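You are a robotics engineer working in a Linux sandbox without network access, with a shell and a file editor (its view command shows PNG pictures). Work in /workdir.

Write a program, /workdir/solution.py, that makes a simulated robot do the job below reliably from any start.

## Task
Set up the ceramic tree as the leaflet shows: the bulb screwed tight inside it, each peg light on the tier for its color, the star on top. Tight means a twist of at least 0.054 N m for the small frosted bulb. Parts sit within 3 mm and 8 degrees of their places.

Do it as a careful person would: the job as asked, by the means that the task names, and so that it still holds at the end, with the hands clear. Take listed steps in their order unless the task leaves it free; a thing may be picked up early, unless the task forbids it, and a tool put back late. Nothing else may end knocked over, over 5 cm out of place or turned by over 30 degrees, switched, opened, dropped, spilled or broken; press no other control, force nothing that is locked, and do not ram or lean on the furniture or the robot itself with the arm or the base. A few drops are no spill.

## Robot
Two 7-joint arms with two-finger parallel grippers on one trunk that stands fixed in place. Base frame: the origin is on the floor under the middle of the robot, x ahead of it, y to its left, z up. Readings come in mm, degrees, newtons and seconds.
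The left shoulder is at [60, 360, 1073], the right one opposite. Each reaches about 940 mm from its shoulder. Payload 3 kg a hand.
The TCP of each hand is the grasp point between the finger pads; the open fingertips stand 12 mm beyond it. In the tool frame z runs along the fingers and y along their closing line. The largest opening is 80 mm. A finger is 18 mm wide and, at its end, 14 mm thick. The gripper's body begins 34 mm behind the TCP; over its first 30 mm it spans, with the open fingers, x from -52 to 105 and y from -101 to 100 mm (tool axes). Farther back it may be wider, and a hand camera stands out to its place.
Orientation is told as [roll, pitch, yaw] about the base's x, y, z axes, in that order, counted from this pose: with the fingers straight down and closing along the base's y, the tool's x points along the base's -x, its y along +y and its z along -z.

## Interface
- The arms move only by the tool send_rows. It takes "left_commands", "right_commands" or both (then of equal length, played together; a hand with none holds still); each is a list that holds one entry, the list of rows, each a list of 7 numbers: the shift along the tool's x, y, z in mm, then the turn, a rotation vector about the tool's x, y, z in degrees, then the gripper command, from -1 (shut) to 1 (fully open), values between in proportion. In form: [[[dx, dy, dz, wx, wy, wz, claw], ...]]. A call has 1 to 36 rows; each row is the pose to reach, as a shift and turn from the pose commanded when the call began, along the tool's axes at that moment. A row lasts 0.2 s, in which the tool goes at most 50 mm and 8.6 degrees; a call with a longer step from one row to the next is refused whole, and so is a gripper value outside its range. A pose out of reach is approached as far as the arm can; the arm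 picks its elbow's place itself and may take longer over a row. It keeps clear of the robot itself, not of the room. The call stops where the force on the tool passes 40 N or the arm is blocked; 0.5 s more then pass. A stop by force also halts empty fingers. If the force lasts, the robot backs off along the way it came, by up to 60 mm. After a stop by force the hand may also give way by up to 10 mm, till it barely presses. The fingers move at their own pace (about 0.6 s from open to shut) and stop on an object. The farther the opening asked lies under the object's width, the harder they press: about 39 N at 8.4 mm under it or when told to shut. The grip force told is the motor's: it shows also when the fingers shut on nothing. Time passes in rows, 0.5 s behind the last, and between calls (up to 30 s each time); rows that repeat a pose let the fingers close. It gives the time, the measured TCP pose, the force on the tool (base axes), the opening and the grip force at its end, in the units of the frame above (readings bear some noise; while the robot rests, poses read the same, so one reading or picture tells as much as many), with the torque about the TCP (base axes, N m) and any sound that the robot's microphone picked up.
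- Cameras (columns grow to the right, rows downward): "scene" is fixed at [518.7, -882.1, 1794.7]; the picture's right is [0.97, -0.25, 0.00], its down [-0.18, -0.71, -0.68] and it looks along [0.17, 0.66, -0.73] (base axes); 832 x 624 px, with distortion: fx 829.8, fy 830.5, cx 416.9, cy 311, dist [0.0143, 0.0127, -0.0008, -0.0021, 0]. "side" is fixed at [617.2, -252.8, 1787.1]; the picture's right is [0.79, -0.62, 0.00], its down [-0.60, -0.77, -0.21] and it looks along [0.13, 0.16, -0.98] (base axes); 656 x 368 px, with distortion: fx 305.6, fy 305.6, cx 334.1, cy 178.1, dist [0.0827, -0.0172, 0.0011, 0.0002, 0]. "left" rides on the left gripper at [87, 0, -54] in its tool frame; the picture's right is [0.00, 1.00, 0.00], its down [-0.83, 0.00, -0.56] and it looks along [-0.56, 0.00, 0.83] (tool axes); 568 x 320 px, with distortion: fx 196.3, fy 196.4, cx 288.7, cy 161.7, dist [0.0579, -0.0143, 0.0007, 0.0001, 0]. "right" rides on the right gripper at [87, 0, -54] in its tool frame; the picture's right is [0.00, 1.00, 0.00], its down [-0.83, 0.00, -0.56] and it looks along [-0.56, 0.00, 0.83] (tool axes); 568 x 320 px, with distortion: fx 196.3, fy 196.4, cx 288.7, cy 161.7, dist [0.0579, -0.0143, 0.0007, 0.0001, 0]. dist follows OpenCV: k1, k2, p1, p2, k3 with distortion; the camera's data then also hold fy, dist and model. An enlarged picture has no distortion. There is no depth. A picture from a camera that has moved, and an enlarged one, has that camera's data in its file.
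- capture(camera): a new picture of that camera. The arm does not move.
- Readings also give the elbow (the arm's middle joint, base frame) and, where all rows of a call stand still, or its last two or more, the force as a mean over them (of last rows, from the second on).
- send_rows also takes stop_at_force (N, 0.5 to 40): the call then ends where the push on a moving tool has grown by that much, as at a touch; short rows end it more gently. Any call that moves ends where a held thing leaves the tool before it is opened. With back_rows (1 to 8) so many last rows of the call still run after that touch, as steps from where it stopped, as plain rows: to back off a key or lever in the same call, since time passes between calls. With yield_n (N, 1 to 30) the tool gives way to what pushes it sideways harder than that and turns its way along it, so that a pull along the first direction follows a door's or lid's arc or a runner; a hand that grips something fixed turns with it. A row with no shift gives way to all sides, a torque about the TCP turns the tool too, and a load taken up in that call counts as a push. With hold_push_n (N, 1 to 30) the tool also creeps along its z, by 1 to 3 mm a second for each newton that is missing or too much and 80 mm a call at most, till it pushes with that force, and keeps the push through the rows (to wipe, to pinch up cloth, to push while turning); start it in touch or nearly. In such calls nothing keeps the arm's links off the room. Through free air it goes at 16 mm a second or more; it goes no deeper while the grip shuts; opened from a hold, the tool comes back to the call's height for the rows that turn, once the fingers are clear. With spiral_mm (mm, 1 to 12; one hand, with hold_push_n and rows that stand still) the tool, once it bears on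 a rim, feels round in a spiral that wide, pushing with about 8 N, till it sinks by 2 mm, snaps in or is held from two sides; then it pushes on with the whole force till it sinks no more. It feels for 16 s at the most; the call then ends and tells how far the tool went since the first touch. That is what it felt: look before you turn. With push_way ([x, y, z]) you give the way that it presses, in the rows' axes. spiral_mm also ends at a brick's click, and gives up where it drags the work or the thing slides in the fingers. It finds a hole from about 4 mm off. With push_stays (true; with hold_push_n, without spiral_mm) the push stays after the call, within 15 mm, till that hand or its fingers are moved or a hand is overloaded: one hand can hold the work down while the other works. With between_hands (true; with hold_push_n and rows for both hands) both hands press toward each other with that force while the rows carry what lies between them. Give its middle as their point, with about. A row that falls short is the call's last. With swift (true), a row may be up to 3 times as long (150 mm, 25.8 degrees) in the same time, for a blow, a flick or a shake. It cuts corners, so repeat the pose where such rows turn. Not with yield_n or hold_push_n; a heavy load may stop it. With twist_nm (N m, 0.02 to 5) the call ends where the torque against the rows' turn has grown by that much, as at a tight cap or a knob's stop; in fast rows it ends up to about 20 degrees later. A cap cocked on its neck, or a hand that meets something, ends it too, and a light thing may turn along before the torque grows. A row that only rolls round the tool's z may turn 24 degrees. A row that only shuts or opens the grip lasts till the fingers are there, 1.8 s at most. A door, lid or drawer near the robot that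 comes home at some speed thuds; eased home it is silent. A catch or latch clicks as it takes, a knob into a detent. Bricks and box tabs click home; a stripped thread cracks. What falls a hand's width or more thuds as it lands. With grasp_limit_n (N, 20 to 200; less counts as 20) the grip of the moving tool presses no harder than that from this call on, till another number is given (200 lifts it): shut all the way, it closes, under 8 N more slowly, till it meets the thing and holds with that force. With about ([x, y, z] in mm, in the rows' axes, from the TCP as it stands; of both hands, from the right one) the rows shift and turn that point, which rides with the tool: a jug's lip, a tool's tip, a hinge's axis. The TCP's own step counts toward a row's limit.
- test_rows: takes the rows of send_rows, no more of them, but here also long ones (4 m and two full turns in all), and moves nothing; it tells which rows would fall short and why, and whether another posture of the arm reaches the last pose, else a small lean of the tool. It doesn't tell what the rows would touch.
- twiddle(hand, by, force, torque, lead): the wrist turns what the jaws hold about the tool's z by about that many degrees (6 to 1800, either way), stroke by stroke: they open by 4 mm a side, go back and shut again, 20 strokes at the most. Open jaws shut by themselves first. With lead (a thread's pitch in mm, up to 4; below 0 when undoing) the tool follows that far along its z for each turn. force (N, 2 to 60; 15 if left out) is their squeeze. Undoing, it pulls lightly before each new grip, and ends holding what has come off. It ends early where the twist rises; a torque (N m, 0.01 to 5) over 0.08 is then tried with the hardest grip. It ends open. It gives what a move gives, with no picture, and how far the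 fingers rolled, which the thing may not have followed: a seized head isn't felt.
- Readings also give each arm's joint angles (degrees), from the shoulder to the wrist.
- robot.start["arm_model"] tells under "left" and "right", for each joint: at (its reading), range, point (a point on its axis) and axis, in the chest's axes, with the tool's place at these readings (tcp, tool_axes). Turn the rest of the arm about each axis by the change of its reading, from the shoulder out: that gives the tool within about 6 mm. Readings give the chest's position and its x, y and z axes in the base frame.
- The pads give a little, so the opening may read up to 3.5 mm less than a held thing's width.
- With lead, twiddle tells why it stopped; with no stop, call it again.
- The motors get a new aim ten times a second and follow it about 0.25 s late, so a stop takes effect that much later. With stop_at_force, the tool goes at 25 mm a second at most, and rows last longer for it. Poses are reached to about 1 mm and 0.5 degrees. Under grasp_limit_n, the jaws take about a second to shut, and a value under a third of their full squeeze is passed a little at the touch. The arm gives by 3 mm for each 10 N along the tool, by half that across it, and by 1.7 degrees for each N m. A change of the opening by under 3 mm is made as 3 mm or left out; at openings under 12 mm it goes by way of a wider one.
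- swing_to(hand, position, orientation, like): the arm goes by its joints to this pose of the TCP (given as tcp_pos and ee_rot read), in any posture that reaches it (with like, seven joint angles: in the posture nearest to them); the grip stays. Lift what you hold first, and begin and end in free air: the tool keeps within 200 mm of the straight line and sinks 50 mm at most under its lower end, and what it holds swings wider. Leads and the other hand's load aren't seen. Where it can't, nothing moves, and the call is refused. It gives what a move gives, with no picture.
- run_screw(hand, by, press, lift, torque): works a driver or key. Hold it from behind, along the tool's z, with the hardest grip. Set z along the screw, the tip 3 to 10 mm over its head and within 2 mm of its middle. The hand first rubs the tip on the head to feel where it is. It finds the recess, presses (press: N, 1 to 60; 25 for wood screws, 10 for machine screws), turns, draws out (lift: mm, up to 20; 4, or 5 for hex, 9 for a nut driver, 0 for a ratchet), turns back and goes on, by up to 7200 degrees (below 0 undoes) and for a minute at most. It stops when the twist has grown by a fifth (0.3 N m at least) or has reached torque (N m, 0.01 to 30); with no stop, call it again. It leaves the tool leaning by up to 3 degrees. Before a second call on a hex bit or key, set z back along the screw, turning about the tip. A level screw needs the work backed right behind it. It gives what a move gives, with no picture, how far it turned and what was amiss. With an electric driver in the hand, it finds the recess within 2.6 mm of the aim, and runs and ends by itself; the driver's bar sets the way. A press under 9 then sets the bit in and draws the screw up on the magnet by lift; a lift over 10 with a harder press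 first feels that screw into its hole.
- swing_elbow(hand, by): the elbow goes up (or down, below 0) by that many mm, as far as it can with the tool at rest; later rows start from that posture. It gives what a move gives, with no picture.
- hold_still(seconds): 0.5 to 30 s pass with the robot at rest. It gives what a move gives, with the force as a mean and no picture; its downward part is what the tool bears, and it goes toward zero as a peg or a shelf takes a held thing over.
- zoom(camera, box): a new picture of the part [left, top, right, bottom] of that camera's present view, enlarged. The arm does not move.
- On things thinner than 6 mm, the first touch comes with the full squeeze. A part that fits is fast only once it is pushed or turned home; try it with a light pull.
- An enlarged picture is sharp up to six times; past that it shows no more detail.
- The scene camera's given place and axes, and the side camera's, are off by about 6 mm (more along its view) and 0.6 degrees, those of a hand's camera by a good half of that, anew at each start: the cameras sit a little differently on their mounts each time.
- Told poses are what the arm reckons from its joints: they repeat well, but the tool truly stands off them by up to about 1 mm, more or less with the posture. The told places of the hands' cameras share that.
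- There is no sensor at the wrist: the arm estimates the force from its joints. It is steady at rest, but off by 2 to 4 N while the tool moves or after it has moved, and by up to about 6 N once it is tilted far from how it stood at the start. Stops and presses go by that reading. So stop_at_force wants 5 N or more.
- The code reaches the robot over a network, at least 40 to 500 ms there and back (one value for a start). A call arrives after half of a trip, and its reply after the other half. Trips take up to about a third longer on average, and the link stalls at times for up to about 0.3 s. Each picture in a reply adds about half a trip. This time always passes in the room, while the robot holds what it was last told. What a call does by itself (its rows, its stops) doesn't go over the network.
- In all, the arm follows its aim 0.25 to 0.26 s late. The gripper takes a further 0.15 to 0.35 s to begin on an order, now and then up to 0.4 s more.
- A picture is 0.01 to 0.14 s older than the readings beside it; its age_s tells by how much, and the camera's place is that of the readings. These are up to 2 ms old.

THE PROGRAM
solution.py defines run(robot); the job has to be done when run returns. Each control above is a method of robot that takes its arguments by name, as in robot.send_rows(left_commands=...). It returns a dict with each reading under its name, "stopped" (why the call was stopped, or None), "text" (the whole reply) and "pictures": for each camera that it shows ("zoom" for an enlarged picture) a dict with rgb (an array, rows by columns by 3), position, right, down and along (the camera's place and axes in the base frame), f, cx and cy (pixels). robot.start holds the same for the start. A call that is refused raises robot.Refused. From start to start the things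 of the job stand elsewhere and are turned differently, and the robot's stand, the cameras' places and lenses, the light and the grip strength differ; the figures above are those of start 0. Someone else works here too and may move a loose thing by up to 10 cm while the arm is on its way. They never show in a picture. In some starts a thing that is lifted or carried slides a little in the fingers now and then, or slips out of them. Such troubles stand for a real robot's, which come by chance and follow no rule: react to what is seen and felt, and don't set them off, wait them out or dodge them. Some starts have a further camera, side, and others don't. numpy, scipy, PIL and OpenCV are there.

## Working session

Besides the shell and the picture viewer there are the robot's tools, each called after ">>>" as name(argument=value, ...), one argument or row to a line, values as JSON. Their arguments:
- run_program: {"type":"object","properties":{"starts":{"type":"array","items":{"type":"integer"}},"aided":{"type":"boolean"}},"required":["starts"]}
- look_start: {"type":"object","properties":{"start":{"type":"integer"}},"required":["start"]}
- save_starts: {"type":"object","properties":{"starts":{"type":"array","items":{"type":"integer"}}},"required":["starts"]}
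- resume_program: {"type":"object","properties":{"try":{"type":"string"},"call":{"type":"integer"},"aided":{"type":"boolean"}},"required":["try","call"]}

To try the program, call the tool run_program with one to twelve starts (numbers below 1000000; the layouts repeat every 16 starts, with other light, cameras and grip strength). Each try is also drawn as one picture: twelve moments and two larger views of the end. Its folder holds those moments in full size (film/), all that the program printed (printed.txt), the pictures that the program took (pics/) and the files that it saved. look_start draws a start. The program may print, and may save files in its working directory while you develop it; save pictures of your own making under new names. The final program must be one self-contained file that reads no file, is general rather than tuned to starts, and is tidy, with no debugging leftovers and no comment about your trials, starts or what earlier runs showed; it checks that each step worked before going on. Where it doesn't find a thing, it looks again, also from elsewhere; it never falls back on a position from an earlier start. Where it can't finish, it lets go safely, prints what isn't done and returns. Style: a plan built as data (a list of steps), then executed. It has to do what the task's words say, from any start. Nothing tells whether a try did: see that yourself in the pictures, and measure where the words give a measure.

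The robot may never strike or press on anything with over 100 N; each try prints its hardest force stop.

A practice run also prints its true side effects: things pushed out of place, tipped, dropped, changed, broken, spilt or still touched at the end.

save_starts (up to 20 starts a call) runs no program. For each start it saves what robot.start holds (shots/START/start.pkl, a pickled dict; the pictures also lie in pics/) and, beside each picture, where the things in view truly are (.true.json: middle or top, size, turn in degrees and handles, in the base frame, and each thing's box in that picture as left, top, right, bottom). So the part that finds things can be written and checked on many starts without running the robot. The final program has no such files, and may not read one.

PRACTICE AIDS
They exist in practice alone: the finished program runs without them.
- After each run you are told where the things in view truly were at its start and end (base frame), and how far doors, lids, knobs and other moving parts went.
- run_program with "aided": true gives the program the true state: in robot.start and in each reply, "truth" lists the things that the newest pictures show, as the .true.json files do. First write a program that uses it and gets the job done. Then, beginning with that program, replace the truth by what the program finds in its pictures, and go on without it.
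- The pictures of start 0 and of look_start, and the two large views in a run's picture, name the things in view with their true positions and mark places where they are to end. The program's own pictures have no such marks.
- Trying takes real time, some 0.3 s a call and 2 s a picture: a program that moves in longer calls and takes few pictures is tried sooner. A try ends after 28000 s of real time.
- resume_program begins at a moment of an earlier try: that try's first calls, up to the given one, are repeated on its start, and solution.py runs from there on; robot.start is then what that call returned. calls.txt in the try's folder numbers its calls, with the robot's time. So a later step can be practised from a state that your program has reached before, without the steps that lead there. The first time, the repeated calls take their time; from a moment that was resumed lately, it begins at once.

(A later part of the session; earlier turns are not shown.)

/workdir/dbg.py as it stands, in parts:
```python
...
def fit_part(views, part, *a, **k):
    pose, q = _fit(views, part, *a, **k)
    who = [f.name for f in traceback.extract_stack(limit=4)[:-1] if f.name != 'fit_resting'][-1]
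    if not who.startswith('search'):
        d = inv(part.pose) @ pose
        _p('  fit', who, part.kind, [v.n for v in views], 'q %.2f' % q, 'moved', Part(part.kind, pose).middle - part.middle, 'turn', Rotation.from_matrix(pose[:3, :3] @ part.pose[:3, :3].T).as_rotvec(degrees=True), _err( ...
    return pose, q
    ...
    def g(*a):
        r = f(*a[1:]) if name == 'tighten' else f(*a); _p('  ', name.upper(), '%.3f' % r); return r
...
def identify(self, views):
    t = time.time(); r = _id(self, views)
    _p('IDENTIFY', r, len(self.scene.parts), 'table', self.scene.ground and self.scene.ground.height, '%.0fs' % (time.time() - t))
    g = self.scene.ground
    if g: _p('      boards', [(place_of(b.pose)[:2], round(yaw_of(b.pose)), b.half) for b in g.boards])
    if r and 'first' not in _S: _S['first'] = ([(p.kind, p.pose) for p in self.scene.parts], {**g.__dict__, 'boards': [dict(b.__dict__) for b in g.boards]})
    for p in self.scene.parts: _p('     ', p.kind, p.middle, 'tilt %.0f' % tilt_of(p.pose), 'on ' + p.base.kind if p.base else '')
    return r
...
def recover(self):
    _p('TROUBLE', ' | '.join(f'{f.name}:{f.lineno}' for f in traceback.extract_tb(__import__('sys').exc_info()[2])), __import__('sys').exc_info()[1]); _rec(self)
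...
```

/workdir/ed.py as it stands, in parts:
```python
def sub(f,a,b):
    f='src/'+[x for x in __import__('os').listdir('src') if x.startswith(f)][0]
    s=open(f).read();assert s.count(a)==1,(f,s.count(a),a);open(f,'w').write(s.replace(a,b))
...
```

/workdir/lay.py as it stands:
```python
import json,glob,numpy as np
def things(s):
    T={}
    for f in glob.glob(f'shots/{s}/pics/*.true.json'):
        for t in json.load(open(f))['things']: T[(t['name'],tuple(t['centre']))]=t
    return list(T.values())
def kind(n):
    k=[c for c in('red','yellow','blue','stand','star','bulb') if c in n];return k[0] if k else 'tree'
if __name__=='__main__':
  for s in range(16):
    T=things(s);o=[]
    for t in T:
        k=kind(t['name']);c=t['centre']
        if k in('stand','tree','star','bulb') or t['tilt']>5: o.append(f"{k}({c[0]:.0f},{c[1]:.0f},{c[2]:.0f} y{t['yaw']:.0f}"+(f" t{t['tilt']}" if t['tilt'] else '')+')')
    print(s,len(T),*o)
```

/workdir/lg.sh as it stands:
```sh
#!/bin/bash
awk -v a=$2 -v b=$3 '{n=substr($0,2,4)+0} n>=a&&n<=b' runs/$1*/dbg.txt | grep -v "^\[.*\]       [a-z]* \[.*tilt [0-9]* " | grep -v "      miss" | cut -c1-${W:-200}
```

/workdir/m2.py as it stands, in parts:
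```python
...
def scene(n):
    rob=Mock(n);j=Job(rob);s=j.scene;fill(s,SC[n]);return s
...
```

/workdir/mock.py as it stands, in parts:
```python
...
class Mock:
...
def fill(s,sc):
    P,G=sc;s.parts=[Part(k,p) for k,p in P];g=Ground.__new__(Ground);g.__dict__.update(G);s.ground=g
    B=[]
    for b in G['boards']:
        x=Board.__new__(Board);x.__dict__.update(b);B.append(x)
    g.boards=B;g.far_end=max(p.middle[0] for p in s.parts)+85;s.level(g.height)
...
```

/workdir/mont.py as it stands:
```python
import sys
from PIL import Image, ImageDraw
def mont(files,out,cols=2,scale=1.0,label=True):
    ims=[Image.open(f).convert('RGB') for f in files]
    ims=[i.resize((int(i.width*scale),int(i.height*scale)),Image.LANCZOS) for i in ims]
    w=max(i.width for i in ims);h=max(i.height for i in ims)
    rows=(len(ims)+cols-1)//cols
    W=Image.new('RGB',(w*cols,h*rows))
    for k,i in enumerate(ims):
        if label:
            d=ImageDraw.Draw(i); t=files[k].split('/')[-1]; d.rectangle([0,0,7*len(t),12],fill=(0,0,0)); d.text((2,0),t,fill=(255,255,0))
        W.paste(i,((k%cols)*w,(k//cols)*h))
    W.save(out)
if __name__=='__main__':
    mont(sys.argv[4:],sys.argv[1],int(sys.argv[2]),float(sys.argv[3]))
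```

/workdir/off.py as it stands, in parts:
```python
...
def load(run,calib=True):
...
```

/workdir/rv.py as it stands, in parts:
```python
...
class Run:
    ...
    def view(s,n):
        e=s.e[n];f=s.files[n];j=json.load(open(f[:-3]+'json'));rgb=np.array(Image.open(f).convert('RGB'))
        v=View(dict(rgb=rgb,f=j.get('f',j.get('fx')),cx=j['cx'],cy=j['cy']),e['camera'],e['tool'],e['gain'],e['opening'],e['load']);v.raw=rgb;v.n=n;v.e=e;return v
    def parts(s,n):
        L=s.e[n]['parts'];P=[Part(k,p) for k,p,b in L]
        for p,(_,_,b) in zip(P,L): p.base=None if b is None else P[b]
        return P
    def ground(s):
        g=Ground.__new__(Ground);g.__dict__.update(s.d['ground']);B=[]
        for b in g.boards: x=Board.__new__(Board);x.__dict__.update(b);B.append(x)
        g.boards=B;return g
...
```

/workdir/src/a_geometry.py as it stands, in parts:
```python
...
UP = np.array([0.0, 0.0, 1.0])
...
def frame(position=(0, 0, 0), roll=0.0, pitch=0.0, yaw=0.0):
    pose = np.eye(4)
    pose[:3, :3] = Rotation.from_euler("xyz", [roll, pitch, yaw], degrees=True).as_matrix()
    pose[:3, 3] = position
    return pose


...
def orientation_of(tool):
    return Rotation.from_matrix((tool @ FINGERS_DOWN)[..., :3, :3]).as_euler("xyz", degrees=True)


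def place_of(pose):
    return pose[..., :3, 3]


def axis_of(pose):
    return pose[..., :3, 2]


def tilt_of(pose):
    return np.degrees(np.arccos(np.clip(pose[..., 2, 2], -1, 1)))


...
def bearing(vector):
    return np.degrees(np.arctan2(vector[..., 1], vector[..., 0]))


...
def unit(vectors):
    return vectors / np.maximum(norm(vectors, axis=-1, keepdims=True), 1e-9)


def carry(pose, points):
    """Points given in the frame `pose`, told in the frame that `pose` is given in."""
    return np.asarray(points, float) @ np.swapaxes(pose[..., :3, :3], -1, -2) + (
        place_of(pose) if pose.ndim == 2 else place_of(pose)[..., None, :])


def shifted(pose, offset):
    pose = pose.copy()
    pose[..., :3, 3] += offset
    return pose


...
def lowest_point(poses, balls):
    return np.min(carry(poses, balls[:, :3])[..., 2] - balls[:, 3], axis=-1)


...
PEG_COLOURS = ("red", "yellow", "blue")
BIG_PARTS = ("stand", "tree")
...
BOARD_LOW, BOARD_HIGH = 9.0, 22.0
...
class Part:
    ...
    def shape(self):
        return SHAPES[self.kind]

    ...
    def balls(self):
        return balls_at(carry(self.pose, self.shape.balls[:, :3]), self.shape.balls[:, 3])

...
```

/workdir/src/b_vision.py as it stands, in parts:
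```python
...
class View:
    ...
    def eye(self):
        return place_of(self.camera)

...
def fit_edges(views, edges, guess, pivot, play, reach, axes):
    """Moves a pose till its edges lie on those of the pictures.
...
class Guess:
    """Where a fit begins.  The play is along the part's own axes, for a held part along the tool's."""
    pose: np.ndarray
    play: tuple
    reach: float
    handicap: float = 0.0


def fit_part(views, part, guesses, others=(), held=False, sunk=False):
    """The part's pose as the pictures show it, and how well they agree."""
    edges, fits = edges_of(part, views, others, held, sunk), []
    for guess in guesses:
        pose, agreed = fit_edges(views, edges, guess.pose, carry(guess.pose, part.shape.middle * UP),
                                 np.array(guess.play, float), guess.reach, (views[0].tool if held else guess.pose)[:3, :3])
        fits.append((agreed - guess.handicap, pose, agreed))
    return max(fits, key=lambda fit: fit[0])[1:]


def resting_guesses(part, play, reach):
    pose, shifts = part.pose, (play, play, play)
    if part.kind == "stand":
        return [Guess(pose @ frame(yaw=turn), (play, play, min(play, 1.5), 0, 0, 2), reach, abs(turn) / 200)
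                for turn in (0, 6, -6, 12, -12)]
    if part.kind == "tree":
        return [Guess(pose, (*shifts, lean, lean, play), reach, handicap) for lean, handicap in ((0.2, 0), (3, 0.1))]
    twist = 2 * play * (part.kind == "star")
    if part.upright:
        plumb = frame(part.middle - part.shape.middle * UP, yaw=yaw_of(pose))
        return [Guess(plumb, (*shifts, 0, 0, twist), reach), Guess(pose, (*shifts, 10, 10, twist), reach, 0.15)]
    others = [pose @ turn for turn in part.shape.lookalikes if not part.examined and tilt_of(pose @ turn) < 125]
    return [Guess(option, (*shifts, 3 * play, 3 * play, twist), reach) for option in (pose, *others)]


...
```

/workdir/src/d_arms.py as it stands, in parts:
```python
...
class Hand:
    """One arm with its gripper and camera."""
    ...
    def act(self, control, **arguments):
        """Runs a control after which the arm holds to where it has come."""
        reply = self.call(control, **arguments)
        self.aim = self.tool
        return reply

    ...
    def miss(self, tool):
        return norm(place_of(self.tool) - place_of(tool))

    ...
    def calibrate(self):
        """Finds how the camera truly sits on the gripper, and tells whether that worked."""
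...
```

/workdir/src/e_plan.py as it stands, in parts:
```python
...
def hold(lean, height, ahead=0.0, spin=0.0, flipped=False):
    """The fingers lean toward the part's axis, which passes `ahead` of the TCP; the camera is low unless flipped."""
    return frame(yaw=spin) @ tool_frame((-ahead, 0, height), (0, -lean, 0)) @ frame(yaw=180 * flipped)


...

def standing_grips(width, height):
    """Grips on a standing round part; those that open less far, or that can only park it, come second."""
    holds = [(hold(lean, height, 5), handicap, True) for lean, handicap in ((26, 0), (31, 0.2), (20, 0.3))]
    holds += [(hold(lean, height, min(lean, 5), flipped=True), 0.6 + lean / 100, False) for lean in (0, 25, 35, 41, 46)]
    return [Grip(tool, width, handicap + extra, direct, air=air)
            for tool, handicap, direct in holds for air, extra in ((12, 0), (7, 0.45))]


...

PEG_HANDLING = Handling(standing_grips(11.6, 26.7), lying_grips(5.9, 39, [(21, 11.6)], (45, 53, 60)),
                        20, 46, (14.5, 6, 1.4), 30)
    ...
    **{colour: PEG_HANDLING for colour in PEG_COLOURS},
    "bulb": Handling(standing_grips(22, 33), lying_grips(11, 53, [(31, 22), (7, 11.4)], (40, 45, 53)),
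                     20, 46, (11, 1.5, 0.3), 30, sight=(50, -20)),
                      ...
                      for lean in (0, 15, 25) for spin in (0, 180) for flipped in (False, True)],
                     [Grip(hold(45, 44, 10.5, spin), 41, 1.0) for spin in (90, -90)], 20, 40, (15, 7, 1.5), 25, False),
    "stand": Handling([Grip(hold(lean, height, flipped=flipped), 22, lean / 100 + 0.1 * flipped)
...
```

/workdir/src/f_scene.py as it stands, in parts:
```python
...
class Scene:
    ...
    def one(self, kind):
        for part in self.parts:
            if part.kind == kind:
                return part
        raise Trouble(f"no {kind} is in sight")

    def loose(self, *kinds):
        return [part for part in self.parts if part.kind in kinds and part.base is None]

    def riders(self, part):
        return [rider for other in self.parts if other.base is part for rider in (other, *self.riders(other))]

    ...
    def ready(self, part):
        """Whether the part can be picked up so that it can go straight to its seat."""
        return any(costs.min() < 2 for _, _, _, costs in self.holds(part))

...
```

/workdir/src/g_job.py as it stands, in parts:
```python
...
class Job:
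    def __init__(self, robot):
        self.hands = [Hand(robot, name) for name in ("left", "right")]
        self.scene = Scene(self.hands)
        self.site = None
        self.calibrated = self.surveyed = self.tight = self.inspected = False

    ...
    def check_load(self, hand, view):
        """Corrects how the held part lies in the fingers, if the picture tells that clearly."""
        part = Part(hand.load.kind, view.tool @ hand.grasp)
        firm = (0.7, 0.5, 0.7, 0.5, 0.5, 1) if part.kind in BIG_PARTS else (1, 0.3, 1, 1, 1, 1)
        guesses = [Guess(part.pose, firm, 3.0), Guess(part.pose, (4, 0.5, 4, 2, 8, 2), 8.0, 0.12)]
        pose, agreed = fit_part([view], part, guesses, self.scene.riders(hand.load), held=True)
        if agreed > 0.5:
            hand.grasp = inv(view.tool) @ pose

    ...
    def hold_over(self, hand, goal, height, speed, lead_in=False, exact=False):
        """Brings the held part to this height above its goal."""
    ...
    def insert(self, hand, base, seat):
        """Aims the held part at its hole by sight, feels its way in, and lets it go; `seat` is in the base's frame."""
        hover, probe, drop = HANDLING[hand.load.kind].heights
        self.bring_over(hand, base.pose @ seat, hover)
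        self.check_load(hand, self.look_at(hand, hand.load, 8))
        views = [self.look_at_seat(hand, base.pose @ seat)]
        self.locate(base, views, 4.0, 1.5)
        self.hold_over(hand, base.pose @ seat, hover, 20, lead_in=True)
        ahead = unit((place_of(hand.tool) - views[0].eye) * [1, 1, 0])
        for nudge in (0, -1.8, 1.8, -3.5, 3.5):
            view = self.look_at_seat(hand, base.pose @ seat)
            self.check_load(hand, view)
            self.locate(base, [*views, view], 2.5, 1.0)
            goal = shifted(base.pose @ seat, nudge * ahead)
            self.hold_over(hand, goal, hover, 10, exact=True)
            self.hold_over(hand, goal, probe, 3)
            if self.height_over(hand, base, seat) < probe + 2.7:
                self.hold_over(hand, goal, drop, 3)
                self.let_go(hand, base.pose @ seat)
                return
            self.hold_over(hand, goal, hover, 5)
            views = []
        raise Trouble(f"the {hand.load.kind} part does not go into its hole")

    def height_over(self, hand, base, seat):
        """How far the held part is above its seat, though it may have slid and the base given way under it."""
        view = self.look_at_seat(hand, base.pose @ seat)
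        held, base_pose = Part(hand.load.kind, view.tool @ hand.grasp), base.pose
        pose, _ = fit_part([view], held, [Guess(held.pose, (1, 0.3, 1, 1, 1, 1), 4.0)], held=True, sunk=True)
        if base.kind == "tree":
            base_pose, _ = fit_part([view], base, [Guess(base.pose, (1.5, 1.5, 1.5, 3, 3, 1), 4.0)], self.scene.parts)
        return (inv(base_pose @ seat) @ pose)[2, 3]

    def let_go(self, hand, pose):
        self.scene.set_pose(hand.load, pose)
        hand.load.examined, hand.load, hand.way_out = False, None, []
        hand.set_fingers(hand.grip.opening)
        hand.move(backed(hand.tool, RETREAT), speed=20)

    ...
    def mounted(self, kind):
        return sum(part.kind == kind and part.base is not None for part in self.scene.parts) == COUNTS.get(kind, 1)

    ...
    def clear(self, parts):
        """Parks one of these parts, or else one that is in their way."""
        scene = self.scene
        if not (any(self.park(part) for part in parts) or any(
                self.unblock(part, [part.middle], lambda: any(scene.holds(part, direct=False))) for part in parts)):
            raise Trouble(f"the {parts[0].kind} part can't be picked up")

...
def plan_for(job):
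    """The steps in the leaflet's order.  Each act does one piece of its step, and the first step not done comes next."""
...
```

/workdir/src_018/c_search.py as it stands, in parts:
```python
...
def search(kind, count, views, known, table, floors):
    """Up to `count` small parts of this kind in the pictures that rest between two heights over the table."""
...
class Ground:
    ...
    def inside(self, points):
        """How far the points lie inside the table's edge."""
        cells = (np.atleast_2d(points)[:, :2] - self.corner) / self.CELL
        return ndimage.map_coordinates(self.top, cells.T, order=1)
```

```bash
cd /workdir && cat mock.py; cat m2.py; cat t46.py
```

```text
import sys,time,pickle,glob,json
SRC=''.join(open(f).read() for f in sorted(glob.glob('src/*.py')))
exec(SRC)
import lay
np.set_printoptions(precision=1,suppress=True,linewidth=170)
class Mock:
    class Refused(Exception): pass
    def __init__(s,n):
        s.start=pickle.load(open(f'shots/{n}/start.pkl','rb'));s.r={k:v for k,v in s.start.items() if k!='pictures'};s.r['stopped']=None;s.calls=0;s.rows=0
    def send_rows(s,left_commands=None,right_commands=None,**k):
        h='left' if left_commands else 'right';R=np.array((left_commands or right_commands)[0]);assert len(R)<=36
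        d=np.diff(np.vstack([np.zeros(7),R]),axis=0);rot=Rotation.from_rotvec(np.vstack([np.zeros(3),R[:,3:6]]),degrees=True)
        assert norm(d[:,:3],axis=1).max()<=50 and np.degrees((rot[:-1].inv()*rot[1:]).magnitude()).max()<=8.6,d
        T=tool_frame(s.r[h+'_tcp_pos'],s.r[h+'_ee_rot']);M=frame(R[-1,:3]);M[:3,:3]=rot[-1].as_matrix();T=T@M
        s.r=dict(s.r);s.r[h+'_tcp_pos']=place_of(T);s.r[h+'_ee_rot']=orientation_of(T);hand=[x for x in s.job.hands if x.name==h][0]
        s.r[h+'_width']=max((R[-1,6]+1)*40,hand.grip.width);s.r[h+'_contact_force']=[0,0,0];s.r[h+'_ft_torque']=[0,0,.2*(R[-1,6]<-.9)];s.calls+=1;s.rows+=len(R);return s.r
    def test_rows(s,**k): return {}
    def twiddle(s,by,**k): return {**s.r,'fingers rolled':by}
def true_parts(n):
    out=[]
    for t in lay.things(n):
        k=lay.kind(t['name']);c=np.array(t['centre'],float);H={'stand':24,'tree':98.5,'star':29.5,'bulb':26.5}.get(k,19.5)
        if t['tilt']<5: p=frame([*c[:2],t['foot_top_z'][0]],yaw=t['yaw'])
        else: p=frame(c,pitch=t['tilt'],yaw=AXES.get((n,k),0))@frame(-H*UP)
        out.append(Part(k,p))
    return out
def fill(s,sc):
    P,G=sc;s.parts=[Part(k,p) for k,p in P];g=Ground.__new__(Ground);g.__dict__.update(G);s.ground=g
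    B=[]
    for b in G['boards']:
        x=Board.__new__(Board);x.__dict__.update(b);B.append(x)
    g.boards=B;g.far_end=max(p.middle[0] for p in s.parts)+85;s.level(g.height)
if __name__=='__main__':
  SC=pickle.load(open('tmp/scenes.pkl','rb'))
  for n in map(int,sys.argv[1].split(',')):
    rob=Mock(n);t0=time.time();LOG=[]
    oi=Job.__init__
    def init(s,r): oi(s,r);rob.job=s
    Job.__init__=init
    Hand.zoom=lambda s,box:None;Hand.calibrate=lambda s:True
    def identify(s,views):
        if s.scene.parts: return True
        fill(s.scene,SC[n]);return True
    Job.identify=identify;Job.locate=lambda *a,**k:None;Job.check_load=lambda *a:None
    Job.sits_well=lambda *a:True;Job.bulb_excess=lambda s:(s.look_round(s.scene.one('bulb')),0)[1];Job.height_over=lambda *a:0
    class V: eye=np.zeros(3)
    Hand.zoom=lambda s,box:V
    op=Job.pick
    def pick(s,m):
        T=m.take;G=m.goal@m.grip.tool
        LOG.append(f"{m.hand.name[0].upper()}{m.part.kind[:4]}{'>' if m.base else '~'}{m.cost:.1f}")
        if len(sys.argv)>2: print(f'  {time.time()-t0:5.1f}',m.hand.name,m.part.kind,'seat' if m.base else 'PARK',place_of(T),orientation_of(T),'->',place_of(G),orientation_of(G),'%.2f'%m.cost,m.grip.skew)
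        return op(s,m)
    Job.pick=pick
    run(rob);Job.pick=op;Job.__init__=oi
    j=rob.job;print(n,'OK' if j.mounted('star') else 'FAIL','site',j.site,'t%.0f'%(time.time()-t0),'calls',rob.calls,'rows',rob.rows,*LOG)
exec(open('mock.py').read().split("if __name__")[0])
SC=pickle.load(open('tmp/scenes.pkl','rb'))
def scene(n):
    rob=Mock(n);j=Job(rob);s=j.scene;fill(s,SC[n]);return s
def why(s,part,top=14):
    sp=s.space(part);P=equal_poses(part);print(part.kind,part.middle,axis_of(part.pose),'low',part.lowest()-s.ground.height)
    for g in HANDLING[part.kind].grips(part.upright,False)[:top]:
        for h in s.hands:
            T=P@g.approach;ok=(np.abs(T[:,2,1])<=.14)&(T[:,2,2]<=-.45)
            for t in T[ok][:2]:
                path=np.array([backed(t,*x) for x in[(80,0),(30,0),(0,0),(0,46)]])
                if not np.isfinite(h.strain(path)).all(): continue
                G=[sp.gaps(path,carry(path,[np.add(l,hh)/2]),np.array([e]),np.abs(np.subtract(hh,l))/2-e).min() for l,hh,e in gripper_boxes(g)]
                print(' ',h.name,'%.2f'%g.handicap,g.skew,orientation_of(t),h.strain(path).max().round(2),np.array(G),sp.ball_gaps(path,WRIST_BALLS).min().round(1),sp.arm_gaps(h,g,path))
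if __name__=='__main__':
    s=scene(int(sys.argv[1]));why(s,s.one(sys.argv[2]),int(sys.argv[3]));print([(place_of(b[0]),yaw_of(b[0]).round(),b[1],b[2]) for b in s.ground.boards])
from rv import *
import mock
R=Run('018_start1600');rob=mock.Mock(0);j=Job(rob);s=j.scene;s.ground=R.ground();s.parts=R.parts(195)
for h in j.hands: h.tool=h.home
b=s.one('bulb');print(b.middle,bearing(axis_of(b.pose)),tilt_of(b.pose))
for h,g,p,c in s.holds(b): print(h.name,g.handicap,c,orientation_of(p@g.tool),h.roll(p@g.tool),h.strain(p@g.tool))
print([(m.cost) for m in s.seat_moves(b)])
for d in range(-30,31,10):
    with s.supposing([(b,frame(b.middle,yaw=d)@shifted(b.pose,-b.middle))]): print(d,[(round(g.handicap,2),c) for h,g,p,c in s.holds(b)],[round(m.cost,1) for m in s.seat_moves(b)][:3])
```

```bash
cd /workdir && W=170 ./lg.sh 020_start1706 543 586 | grep -v send_rows; python3 rv.py 020_start1706 546,548,552,573 0.8 blue
```

```text
[ 543 1024.4] IDENTIFY True 16 table 750.2755238156308 3s
[ 543 1024.4]       boards [(array([769.2, 341.5]), 22, array([144.7, 109.8])), (array([ 740.3, -114.8]), 177, array([110.3,  85.1]))]
[ 549 1047.1]   fit locate blue [546, 549] q 0.79 moved [-0.   0.4  1.2] turn [-0.  -0.  -0.3] ERR [0.4 0.2 1.5] tilt 87.1/87
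[ 550 1047.1] MOVE right blue seat lying [ 736.4 -127.1  789.4] [  -0.    34.1 -162.7] -> [730.4  34.3 922.1] [  0.1 -52.9  86.3] cost 3.49 skew 0.0 w 11.6
[ 552 1055.6]   fit locate blue [552] q 0.94 moved [0.3 1.2 1.4] turn [  4.  -12.6   0.5] ERR [0.7 1.3 2.7] tilt 100.3/87
[ 552 1055.6] REPLAN
[ 555 1065.6] MOVE left tree seat up [723.4  82.6 981. ] [ -0.1  -0.1 -48.6] -> [723.2  82.1 981. ] [  0.    0.  -77.1] cost 0.06 skew 0.0 w 18
[ 557 1070.0]   fit locate tree [557] q 0.97 moved [ 0.7 -0.3  0.3] turn [ 0.1 -0.  -0.1] ERR [-0.1 -0.9  0.8] tilt 0.0/0 yaw 131.3/131.0
[ 559 1072.3]   fit locate tree [557, 559] q 0.97 moved [ 0.1 -0.  -0.2] turn [0. 0. 0.] ERR [ 0.  -1.   0.6] tilt 0.0/0 yaw 131.3/131.0
[ 564 1080.3]   fit check_load tree [564] q 0.99 moved [-0.1  0.9 -0.3] turn [-0.1  0.1  0.1] ERR [ 0.2 -1.5 -0.4] tilt 0.2/0 yaw 102.8/103.0
[ 570 1089.7]   fit sits_well tree [570] q 0.99 moved [ 0.9 -0.5  0.2] turn [ 0.  0. -0.] ERR [-0.2 -1.5  0.9] tilt 0.0/0 yaw 102.8/103.0
[ 570 1089.7]   fit locate tree [570] q 0.99 moved [ 0.9 -0.6  0.2] turn [ 0.  0. -0.] ERR [-0.2 -1.6  0.8] tilt 0.0/0 yaw 102.8/103.0
[ 571 1089.7] MOVE left blue seat lying [ 734.6 -126.6  790.2] [   0.    47.3 -162.2] -> [708.   35.7 922.3] [  0.1 -53.   57.8] cost 3.43 skew 0.0 w 11.6
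[ 573 1095.2]   fit locate blue [573] q 0.94 moved [-0.9 -3.1 -1. ] turn [-4.1 12.7  0. ] ERR [-0.3 -1.8  1.9] tilt 86.9/87
[ 573 1095.2] REPLAN
[ 575 1103.3] MOVE right blue seat lying [ 735.8 -129.1  789.8] [   0.    33.9 -162.2] -> [712.9  34.2 922.2] [  0.  -53.   87.8] cost 3.41 skew 0.0 w 11.6
[ 578 1113.0]   fit locate blue [578] q 0.94 moved [0.7 3.1 1.2] turn [  4.4 -13.8  -0.1] ERR [0.4 1.4 3. ] tilt 101.4/87
[ 578 1113.0] REPLAN
[ 581 1122.9] MOVE left blue seat lying [ 734.2 -126.7  790.3] [   0.    48.4 -162.3] -> [708.   35.7 922.3] [  0.1 -53.   57.8] cost 3.38 skew 0.0 w 11.6
[ 583 1130.8]   fit locate blue [583] q 0.95 moved [-0.4 -3.1 -1.2] turn [-4.4 13.8  0.1] ERR [ 0.  -1.7  1.9] tilt 87.0/87
[ 583 1130.8] REPLAN
[ 585 1138.8] MOVE right blue seat lying [ 736.1 -129.   789.8] [   0.    34.  -162.2] -> [712.9  34.2 922.2] [  0.  -53.   87.8] cost 3.40 skew 0.0 w 11.6Traceback (most recent call last):
  File "/workdir/rv.py", line 44, in <module>
    sheet([show(R.view(n),f'v{n}',S=S,hulls=hulls_of([p for p in R.parts(n) if p.kind in sys.argv[4].split(',')]) if len(sys.argv)>4 else ()) for n in N],2 if S>.6 else 3)
                ~~~~~~^^^
  File "/workdir/rv.py", line 15, in view
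    e=s.e[n];f=s.files[n];j=json.load(open(f[:-3]+'json'));rgb=np.array(Image.open(f).convert('RGB'))
      ~~~^^^
KeyError: 548
```

View /workdir/tmp/m.png

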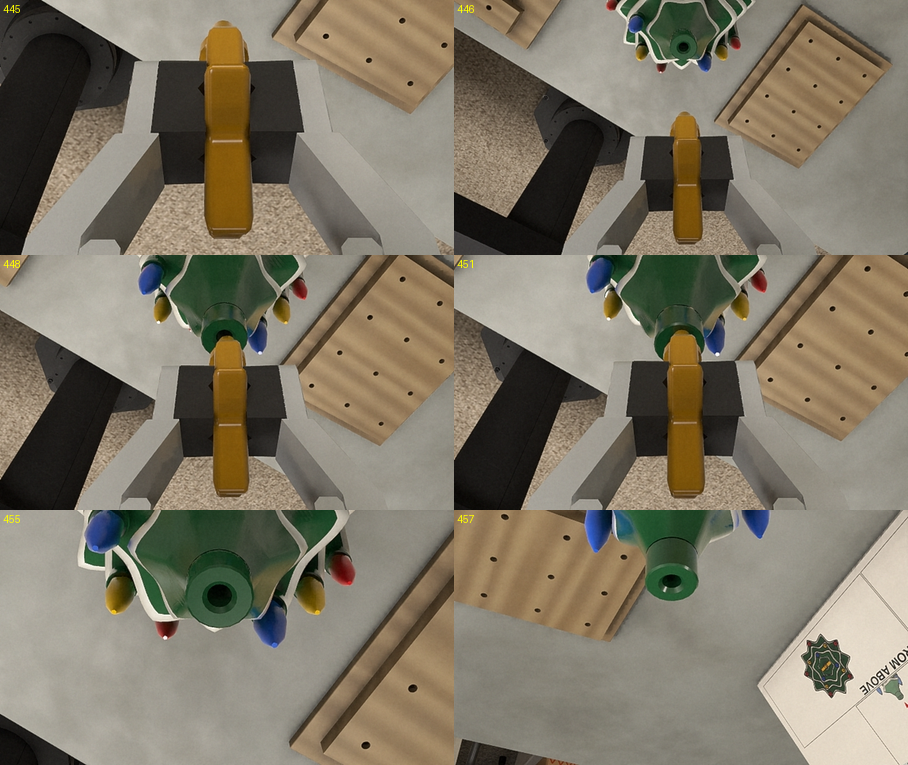

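```bash
cd /workdir && cat > t51.py <<'EOF'
import re,glob,sys,numpy as np
for r in sorted(sum((glob.glob(f'runs/{a}*') for a in sys.argv[1:]),[])):
    try: L=open(r+'/dbg.txt').read().split('\n')
    except: continue
    picks=sum('grasp_limit_n' in l and '22}' not in l for l in L);print(r[5:],'picks',picks)
    for i,l in enumerate(L):
        if 'slipped out' in l and 'TROUBLE' in l:
            kind=l.split('the ')[-2].split()[0];mv=[x for x in L[:i] if 'MOVE' in x][-1];g=[x for x in L[:i] if 'grasp_limit_n' in x][-1]
            tcp=re.search(r'send_rows . \[([^\]]*)',L[i-1])
            j=next((k for k in range(i,len(L)) if 'IDENTIFY' in L[k]),None)
            ly=[x[14:].strip() for x in L[j+2:j+18] if kind in x and 'tilt' in x and not re.search(r'tilt \d ',x)] if j else ''
            tree=[x[14:].strip() for x in L[j+2:j+18] if x[14:].strip().startswith('stand')] if j else ''
            print('    ',l[1:5],kind,'dt %.1f'%(float(l[6:12])-float(g[6:12])),'from',re.findall(r'\[([^\]]*)\]',mv)[1],'at',tcp and tcp[1],'->',ly,tree)
EOF
python3 t51.py 01 02 2>&1 | cut -c1-230 | tail -48
```

```text
014_start1 picks 4
015_start1 picks 26
015_start8 picks 29
017_start12 picks 10
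017_start3 picks 13
017_start6 picks 10
017_start7 picks 13
018_start1600 picks 12
018_start1603 picks 23
018_start1605 picks 20
018_start1606 picks 24
      469 blue dt 5.3 from  770.6 -269.5  789.3 at  753.5 -137.3  928.6 -> ['blue [ 772.6 -123.6  757.8] tilt 109'] ['stand [738.2  28.  791.1] tilt 0']
018_start1607 picks 20
018_start1612 picks 11
020_start1696 picks 26
      144 red dt 10.7 from 848.6 -75.2 764.9 at  782.1 -388.4  835.  -> ['red [ 720.8 -320.4  755.6] tilt 88', 'red [ 754.8 -356.5  755.6] tilt 93'] ['stand [669.1  52.8 790.6] tilt 0']
      450 yellow dt 4.8 from  718.7 -258.9  787.7 at  708.  -138.1  897.5 -> ['yellow [ 718.3 -164.8  778.2] tilt 98'] ['stand [668.4  53.  791. ] tilt 0']
020_start1697 picks 24
       38 red dt 2.2 from 648.  -43.1 776.  at 647.7 -41.3 823.  -> ['red [624.5 -18.8 755.6] tilt 93'] ['stand [823.1 -43.2 790.7] tilt 0']
020_start1698 picks 18
020_start1700 picks 21
020_start1701 picks 23
020_start1704 picks 30
      460 yellow dt 5.2 from  577.9 -285.6  776.6 at  579.7 -288.5  988.7 -> ['yellow [ 599.3 -301.7  756.2] tilt 95'] ['stand [708.3 -18.1 791.1] tilt 0']
      690 blue dt 4.5 from  779.1 -268.2  788.  at  768.7 -230.8  865.9 -> ['blue [ 789.1 -311.1  758. ] tilt 109'] ['stand [709.7 -18.9 791.3] tilt 0']
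020_start1705 picks 27
      233 red dt 4.5 from  727.5 -324.   787.9 at  724.5 -231.3  861.9 -> ['red [ 683.2 -211.5  756.1] tilt 93', 'red [ 758.8 -203.4  756.1] tilt 87'] ['stand [636.9  -8.9 791.2] tilt 0']
      477 yellow dt 5.2 from  725.8 -374.2  787.4 at  701.9 -250.9  887.2 -> ['yellow [ 710.8 -224.3  757.4] tilt 108'] ['stand [636.1  -8.9 790.7] tilt 0']
020_start1706 picks 22
      527 blue dt 4.0 from  763.7 -170.9  788.  at  759.6 -137.2  862.1 -> ['blue [ 737.9 -127.1  778.2] tilt 87'] ['stand [723.2  82.1 791.3] tilt 0']
020_start1707 picks 23
020_start1709 picks 21
020_start1710 picks 26
020_start1711 picks 31
      186 blue dt 4.7 from 678.5 -58.5 765.5 at  704.2 -149.9  818.7 -> ['blue [746.1 -99.2 758.1] tilt 94'] ['stand [862.9  12.6 793.2] tilt 0']
      450 red dt 1.8 from  725.6 -224.   788.6 at  723.9 -223.4  831.3 -> ['red [ 590.2 -396.3  756.9] tilt 93'] ['stand [733.5  37.8 791.9] tilt 0']
```

```bash
cd /workdir && cat > /tmp/e2.py <<'EOF'
from ed import *
sub('e','''def standing_grips(width, height):
    """Grips on a standing round part; those that open less far, or that can only park it, come second."""
    holds = [(hold(lean, height, 5), handicap, True)''','''def standing_grips(width, height, ahead):
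    """Grips on a standing round part; those that open less far, or that can only park it, come second."""
    holds = [(hold(lean, height, ahead), handicap, True)''')
sub('e','standing_grips(11.6, 26.7)','standing_grips(11.6, 26.7, 7)')
sub('e','standing_grips(22, 33)','standing_grips(22, 33, 5)')
sub('e','(15, 7, 1.5), 25, False)','(15, 5.5, 1.5), 25, False)')
sub('g','''        firm = (0.7, 0.5, 0.7, 0.5, 0.5, 1) if part.kind in BIG_PARTS else (1, 0.3, 1, 1, 1, 1)
        guesses = [Guess(part.pose, firm, 3.0), Guess(part.pose, (4, 0.5, 4, 2, 8, 2), 8.0, 0.12)]
        pose, agreed = fit_part([view], part, guesses, self.scene.riders(hand.load), held=True)
''','''        pose, agreed = fit_part([view], part, held_guesses(part), self.scene.riders(hand.load), held=True)
''')
sub('g','''fit_part([view], held, [Guess(held.pose, (1, 0.3, 1, 1, 1, 1), 4.0)], held=True, sunk=True)''',
'''fit_part([view], held, held_guesses(held)[:1], held=True, sunk=True)''')
sub('g','''                self.hold_over(hand, goal, drop, 3)
                self.let_go(hand, base.pose @ seat)
                return
''','''                self.hold_over(hand, goal, drop, 3)
                if hand.miss(goal @ inv(hand.grasp)) < drop + 3.8:
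                    self.let_go(hand, base.pose @ seat)
                    return
''')
sub('b','''def resting_guesses(part, play, reach):''','''def held_guesses(part):
    """The part is in the fingers as it was, or has slid.  The star is seen edge on, which tells nothing of its distance."""
    depth = part.kind != "star"
    firm = (0.7, 0.5, 0.7, 0.5, 0.5, 1) if part.kind in BIG_PARTS else (depth, 0.3, 1, 1, 1, 1)
    return [Guess(part.pose, firm, 3.5), Guess(part.pose, (4 * depth, 0.5, 4, 2, 8, 2), 8.0, 0.12)]


def resting_guesses(part, play, reach):''')
sub('b','''    others = [pose @ turn for turn in part.shape.lookalikes if not part.examined and tilt_of(pose @ turn) < 125]
    return [Guess(option, (*shifts, 3 * play, 3 * play, twist), reach) for option in (pose, *others)]
''','''    if part.examined:
        return [Guess(pose, (*shifts, 0, 0, 3 * play), reach, axes=np.eye(3))]
    others = [pose @ turn for turn in part.shape.lookalikes if tilt_of(pose @ turn) < 125]
    return [Guess(option, (*shifts, 3 * play, 3 * play, twist), reach) for option in (pose, *others)]
''')
sub('b','''    """Where a fit begins.  The play is along the part's own axes, for a held part along the tool's."""
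    pose: np.ndarray
    play: tuple
    reach: float
    handicap: float = 0.0
''','''    """Where a fit begins.  The play is along the given axes, or else along the part's own."""
    pose: np.ndarray
    play: tuple
    reach: float
    handicap: float = 0.0
    axes: np.ndarray = None
''')
sub('b','''        pose, agreed = fit_edges(views, edges, guess.pose, carry(guess.pose, part.shape.middle * UP),
                                 np.array(guess.play, float), guess.reach, (views[0].tool if held else guess.pose)[:3, :3])
''','''        axes = (guess.pose if guess.axes is None else guess.axes)[:3, :3]
        pose, agreed = fit_edges(views, edges, guess.pose, carry(guess.pose, part.shape.middle * UP),
                                 np.array(guess.play, float), guess.reach, axes)
''')
sub('b','''def held_guesses(part):''','''def held_guesses(part, tool):''')
sub('b','''    return [Guess(part.pose, firm, 3.5), Guess(part.pose, (4 * depth, 0.5, 4, 2, 8, 2), 8.0, 0.12)]''',
'''    return [Guess(part.pose, firm, 3.5, 0, tool), Guess(part.pose, (4 * depth, 0.5, 4, 2, 8, 2), 8.0, 0.12, tool)]''')
sub('g','held_guesses(part)','held_guesses(part, view.tool)')
sub('g','held_guesses(held)','held_guesses(held, view.tool)')
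EOF
PYTHONPATH=. python3 /tmp/e2.py; cat ed.py; grep -n "examined" src/*.py
```

```text
def sub(f,a,b):
    f='src/'+[x for x in __import__('os').listdir('src') if x.startswith(f)][0]
    s=open(f).read();assert s.count(a)==1,(f,s.count(a),a);open(f,'w').write(s.replace(a,b))
def cut(f,a,b,new):
    f='src/'+[x for x in __import__('os').listdir('src') if x.startswith(f)][0]
    s=open(f).read();assert s.count(a)==1,(f,s.count(a),a);i=s.index(a);j=s.index(b,i+1) if b else len(s);open(f,'w').write(s[:i]+new+s[j:])
src/a_geometry.py:263:    examined: bool = False  # whether it was looked at closely where it is now
src/b_vision.py:282:    if part.examined:
src/g_job.py:158:    def unexamined(self):
src/g_job.py:160:                if not part.examined and (not part.upright or self.scene.seat_near(part) is not None)]
src/g_job.py:164:        scene, part = self.scene, self.unexamined()[0]
src/g_job.py:172:        part.examined = True
src/g_job.py:269:        hand.load.examined, hand.load, hand.way_out = False, None, []
src/g_job.py:530:        Step("look closely at the parts that lie", lambda: not job.unexamined(), job.examine, False),
```

```bash
cd /workdir && cat > mc.py <<'EOF'
"""drop Monte-Carlo: mc.py snap | mc.py run seed count [mode]"""
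exec(open('mock.py').read().split("if __name__")[0])
import copy,os
SC=pickle.load(open('tmp/scenes.pkl','rb'))
class V: eye=np.zeros(3)
Hand.zoom=lambda s,box:V;Hand.calibrate=lambda s:True
Job.locate=lambda *a,**k:None;Job.check_load=lambda *a:None
Job.sits_well=lambda *a:True;Job.bulb_excess=lambda s:0;Job.height_over=lambda *a:0
Job.identify=lambda s,v:True;Job.survey=lambda s:setattr(s,'surveyed',True);Job.look_round=lambda s,p:[V]
LOG=[];op=Job.pick;SNAP=[];VERB=os.environ.get('V')
def state(j): return dict(site=j.site,tight=j.tight,parts=[(p.kind,p.pose,j.scene.parts.index(p.base) if p.base else None) for p in j.scene.parts],h=j.scene.ground.height)
def make(n,st=None):
    rob=Mock(n);j=Job(rob);rob.job=j;fill(j.scene,SC[n]);j.calibrate();j.surveyed=True
    if st:
        P=[Part(k,p,examined=True) for k,p,b in st['parts']]
        for p,(_,_,b) in zip(P,st['parts']): p.base=None if b is None else P[b]
        j.scene.parts=P;j.site=st['site'];j.tight=st['tight']
    return j
def pick(s,m):
    LOG.append(f"{m.hand.name[0].upper()}{m.part.kind[:4]}{'>' if m.base else '~'}{m.cost:.1f}")
    if VERB: print('   ',LOG[-1],place_of(m.take),orientation_of(m.take),'->',place_of(m.give),orientation_of(m.give))
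    if m.part.kind not in BIG_PARTS: SNAP.append((state(s),s.scene.parts.index(m.part),place_of(m.take),place_of(m.give)))
    return op(s,m)
Job.pick=pick
def go(j,until,most=25):
    plan=plan_for(j);tr=0
    for _ in range(most):
        step=next((s for s in plan if not s.done()),None)
        if step is None or until(): return True
        try: step.act()
        except Trouble as t:
            LOG.append('!'+str(t).replace(' ','_'));tr+=1;j.recover()
            if tr>1: return False
    return False
def rest(j,part,xy,head,tilt,rng):
    s=j.scene;g=s.ground
    if part.kind=='star': R=frame(yaw=head)@frame(pitch=90)@frame(yaw=90)
    else: R=frame(pitch=tilt if part.kind!='bulb' else 98,yaw=head)
    R=R@frame(-part.shape.middle*UP);R=shifted(R,-lowest_point(R,part.shape.balls)*UP)
    gone=[part];others=np.vstack([g.balls()[1:]]+[p.balls() for p in s.parts if p not in gone])
    for k in range(400):
        at=xy+(rng.normal(size=2)*k*0.12 if k else 0)
        for z in (0,BOARD_LOW,BOARD_HIGH):
            loc=[carry(inv(b.pose),[*at,0])[:2] for b in g.boards]
            top=max([0]+[BOARD_LOW for b,l in zip(g.boards,loc) if np.all(abs(l)<b.half)]+[BOARD_HIGH for b,l in zip(g.boards,loc) if np.all(abs(l-b.filling[b.filling[:,2]>10][:,:2].mean(0))<np.ptp(b.filling[b.filling[:,2]>10][:,:2],axis=0)/2+2)])
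            if z!=top: continue
            part.pose=shifted(R,[*at,g.height+z]);B=part.balls()
            if (cdist(B[:,:3],others[:,:3])-B[:,3:]-others[:,3]).min()>-0.8 and all(norm(at-place_of(p.pose)[:2])>45 for p in s.parts if p.kind in BIG_PARTS): return z
    return None
def case(seed,mode=''):
    S=pickle.load(open('tmp/snaps.pkl','rb'));rng=np.random.default_rng(seed)
    while True:
        n,(st,k,a,b)=S[rng.integers(len(S))];kind=st['parts'][k][0]
        if mode in('bulb','star') and kind!=mode or mode in('near','peg') and kind not in PEG_COLOURS: continue
        j=make(n,st);part=j.scene.parts[k];d=(b-a)[:2];xy=a[:2]+unit(d)*min(rng.uniform(0,170),norm(d))+rng.normal(size=2)*35
        if mode=='near':
            if not j.mounted('tree'): continue
            t=rng.uniform(0,6.28);xy=place_of(j.scene.one('stand').pose)[:2]+rng.uniform(70,140)*np.array([np.cos(t),np.sin(t)])
        if j.scene.ground.inside(np.r_[xy,0])[0]<8: continue
        z=rest(j,part,xy,rng.uniform(0,360),rng.choice([87,93,93,109]),rng)
        if z is not None: return n,j,part,z
if __name__=='__main__' and sys.argv[1]=='snap':
    out=[]
    for n in range(16):
        j=make(n);LOG.clear();SNAP.clear();t=time.time();ok=go(j,lambda:False,120);out+=[(n,x) for x in SNAP];print(n,ok,'%.0f'%(time.time()-t),*LOG,flush=True)
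    pickle.dump(out,open('tmp/snaps.pkl','wb'))
elif __name__=='__main__':
    seeds=list(map(int,sys.argv[2].split(','))) if sys.argv[3]=='0' else range(int(sys.argv[2]),int(sys.argv[2])+int(sys.argv[3]))
    for seed in seeds:
        n,j,part,z=case(seed,sys.argv[4] if len(sys.argv)>4 else '');LOG.clear();t=time.time();m=part.middle;off=(m-place_of(j.scene.one('stand').pose))[:2];hd=bearing(axis_of(part.pose));tm=j.mounted('tree')
        ok=go(j,lambda:part.base is not None or (part.kind in PEG_COLOURS and j.mounted('tree') and j.scene.ready(part) and not j.mounted(part.kind) and len(j.scene.loose(part.kind))>1) ,45)
        print(seed,'OK  ' if ok else 'FAIL','L%d'%n,part.kind,m[:2].round(),'z',z,'head %.0f'%hd,'tilt %.0f'%tilt_of(part.pose),'off r%.0f b%.0f'%(norm(off),bearing(off)),'T' if tm else '-','%.0fs'%(time.time()-t),*LOG[-6:],flush=True)
EOF
timeout 570 python3 -u mc.py snap
```

```text
0 True 10 Rblue~0.2 Lstan~0.8 Lbulb~2.9 Lbulb>1.5 Rred~5.4 Ltree>0.0 Rred>1.2 Lred>0.4 Rred>0.4 Rred>0.7 Rtree>0.3 Rred>3.2 Ryell>0.4 Lyell>0.3 Ryell>1.3 Rtree>0.1 Ryell>1.2 Rblue>1.5 Rblue>2.1 Rblue~3.0 Rtree>0.1 Rblue>2.8 Lstar>0.1
1 True 4 Lred~0.3 Rblue~0.6 Rstan~0.2 Lbulb>2.6 Ltree>0.0 Rred>0.3 Lred>0.4 Rred>1.2 Rred>0.6 Rtree>0.2 Rred>0.3 Lyell>0.4 Ryell>1.1 Ryell>1.2 Ltree>0.1 Ryell>0.5 Rblue>0.6 Rblue>1.8 Rblue>3.5 Lstar>0.3
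2 True 6 Ryell~2.2 Lstan~1.0 Rbulb~2.9 Rbulb>2.2 Ltree>0.0 Rred>0.8 Lred>0.5 Lred>1.8 Ltree>0.3 Rred>1.0 Lred>0.4 Ryell>1.1 Lyell>0.3 Ltree>0.5 Ryell>1.1 Ryell>2.8 Rblue>0.6 Lblue>0.5 Ltree>0.3 Rblue>1.3 Lstar>0.2
3 True 5 Ryell~0.1 Lstan~0.3 Rbulb~5.6 Rbulb>1.8 Ltree>0.0 Rred>0.4 Rred>1.2 Rred>0.8 Lred>0.7 Ltree>0.2 Rred>0.3 Ryell>0.5 Ryell>0.3 Lyell>1.7 Lyell>3.5 Rblue>0.7 Lblue>0.5 Rblue>1.8 Lstar>0.2
4 True 7 Rstan~0.9 Lbulb~2.8 Lbulb>1.9 Rred~4.5 Ltree>0.0 Rred>0.7 Rred>1.1 Rred>0.8 Rtree>0.7 Rred>0.4 Rred>0.4 Ryell>0.8 Ryell>1.2 Ryell>2.2 Rtree>0.1 Ryell>0.3 Lblue>0.5 Rblue>0.5 Ltree>0.2 Rblue>1.3 Lstar>0.0
5 True 6 Rred~5.1 Rred~2.0 Lstan~0.2 Lbulb~4.9 Rbulb>1.6 Ltree>0.2 Rred>0.4 Lred>0.3 Lred>1.3 Ltree>0.8 Lred>0.4 Ltree>0.8 Rred>0.4 Ryell>0.6 Ryell>1.4 Lyell>1.5 Ltree>0.7 Ryell>0.3 Lblue>0.7 Rblue>2.7 Ltree>0.5 Lblue>1.5 Lstar>0.4
6 True 5 Rblue~0.1 Lstan~0.6 Lbulb~2.8 Lbulb>1.5 Ltree>0.3 Rred>0.6 Lred>0.4 Rred>1.4 Rred>2.4 Ltree>0.7 Lred>3.0 Ryell>0.4 Lyell>0.4 Ltree>1.2 Ryell>1.1 Ryell>1.3 Lblue>0.6 Rblue>1.3 Ltree>0.9 Rblue>0.5 Rstar>0.3
7 True 4 Lbulb~2.0 Lstan~0.4 Lbulb>1.4 Ltree>0.0 Rred>0.6 Rred>0.5 Lred>1.2 Lred>1.0 Ltree>0.1 Rred>0.3 Lyell>0.4 Ryell>1.1 Ryell>1.3 Ltree>0.2 Ryell>0.5 Lblue>0.7 Rblue>1.4 Lblue>1.5 Lstar>0.2
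8 True 6 Lred~0.3 Rblue~0.0 Rstan~0.9 Rbulb~4.6 Rbulb>2.2 Ltree>0.0 Rred>1.0 Rred>0.6 Lred>0.6 Lred>0.7 Rtree>0.2 Rred>1.2 Ryell>1.1 Ryell>1.4 Ryell>1.1 Lyell>0.6 Rblue>0.6 Lblue>0.5 Rtree>0.2 Rblue>1.4 Lstar>0.3
9 True 28 Ryell~0.2 Rblue~0.1 Rstan~0.6 Lbulb~1.9 Lbulb>1.7 Ltree>0.0 Rred>0.3 Rred>0.6 Rred>1.3 Rred>1.2 Rred~2.2 Ltree>0.2 Rred>3.4 Ryell>0.4 Ryell>0.8 Ryell>2.2 Ltree>0.2 Ryell>1.2 Rblue>0.5 Lblue>0.6 Rblue>1.7 Lstar>0.0
10 True 5 Ryell~0.4 Rblue~0.3 Lstan~0.2 Lbulb~2.3 Lbulb>2.0 Ltree>0.0 Rred>0.6 Rred>0.5 Lred>0.3 Lred>2.8 Ltree>0.1 Rred>0.4 Ryell>0.5 Ryell>1.3 Lyell>1.3 Ltree>0.1 Ryell>0.3 Rblue>0.7 Rblue>2.0 Ltree>0.4 Rblue>0.5 Lstar>0.2
11 True 5 Lbulb~2.1 Lstan~0.5 Rbulb>2.3 Ltree>0.4 Rred>1.2 Rred>0.6 Lred>0.4 Ltree>1.1 Lred>1.4 Lred>0.6 Ryell>0.9 Ryell>1.3 Lyell>2.8 Ltree>1.0 Ryell>0.3 Rblue>0.8 Ltree>1.4 Rblue>1.3 Rblue>2.1 Lstar>0.3
12 True 4 Lstan~0.2 Lbulb>2.2 Ltree>0.5 Rred>0.7 Lred>0.5 Rred>1.1 Lred>1.8 Ltree>1.2 Rred>0.3 Lyell>0.9 Ryell>1.1 Lyell>0.3 Ltree>1.2 Ryell>1.2 Rblue>0.6 Lblue>0.7 Ltree>1.1 Rblue>1.4 Lstar>0.4
13 True 5 Ryell~0.1 Lstan~0.4 Lbulb~3.1 Rbulb>1.8 Ltree>0.5 Rred>0.5 Lred>0.6 Lred>1.4 Ltree>1.3 Rred>0.3 Rred>0.5 Ryell>0.7 Lyell>0.5 Ryell>1.9 Ltree>1.1 Lyell>3.2 Lblue>0.7 Rblue>0.7 Ltree>1.4 Rblue>1.4 Lstar>0.3
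14 True 5 Rred~0.2 Lred~0.1 Lyell~0.1 Rred~3.1 Lyell~0.4 Lstan~0.6 Lbulb>2.8 Ltree>0.0 Rred>3.0 Rred>0.3 Lred>0.3 Lred>2.8 Ltree>0.2 Rred>0.3 Ryell>1.1 Ryell>1.5 Lyell>0.8 Ltree>0.3 Lyell>0.3 Lblue>0.8 Rblue>1.0 Ltree>0.5 Rblue>1.3 Rstar>0.2
15 True 9 Lred~0.4 Ryell~0.0 Rred~4.1 Lstan~1.0 Lbulb~6.2 Lbulb>2.3 Ltree>0.0 Rred>0.4 Rred>0.4 Lred>0.5 Ltree>0.4 Rred>1.0 Rred>3.0 Ryell>0.3 Ryell>1.2 Ltree>0.5 Ryell>1.0 Rblue~0.4 Ryell>0.5 Rblue>0.7 Ltree>0.7 Rblue>1.0 Rblue>1.7 Lstar>0.3
```

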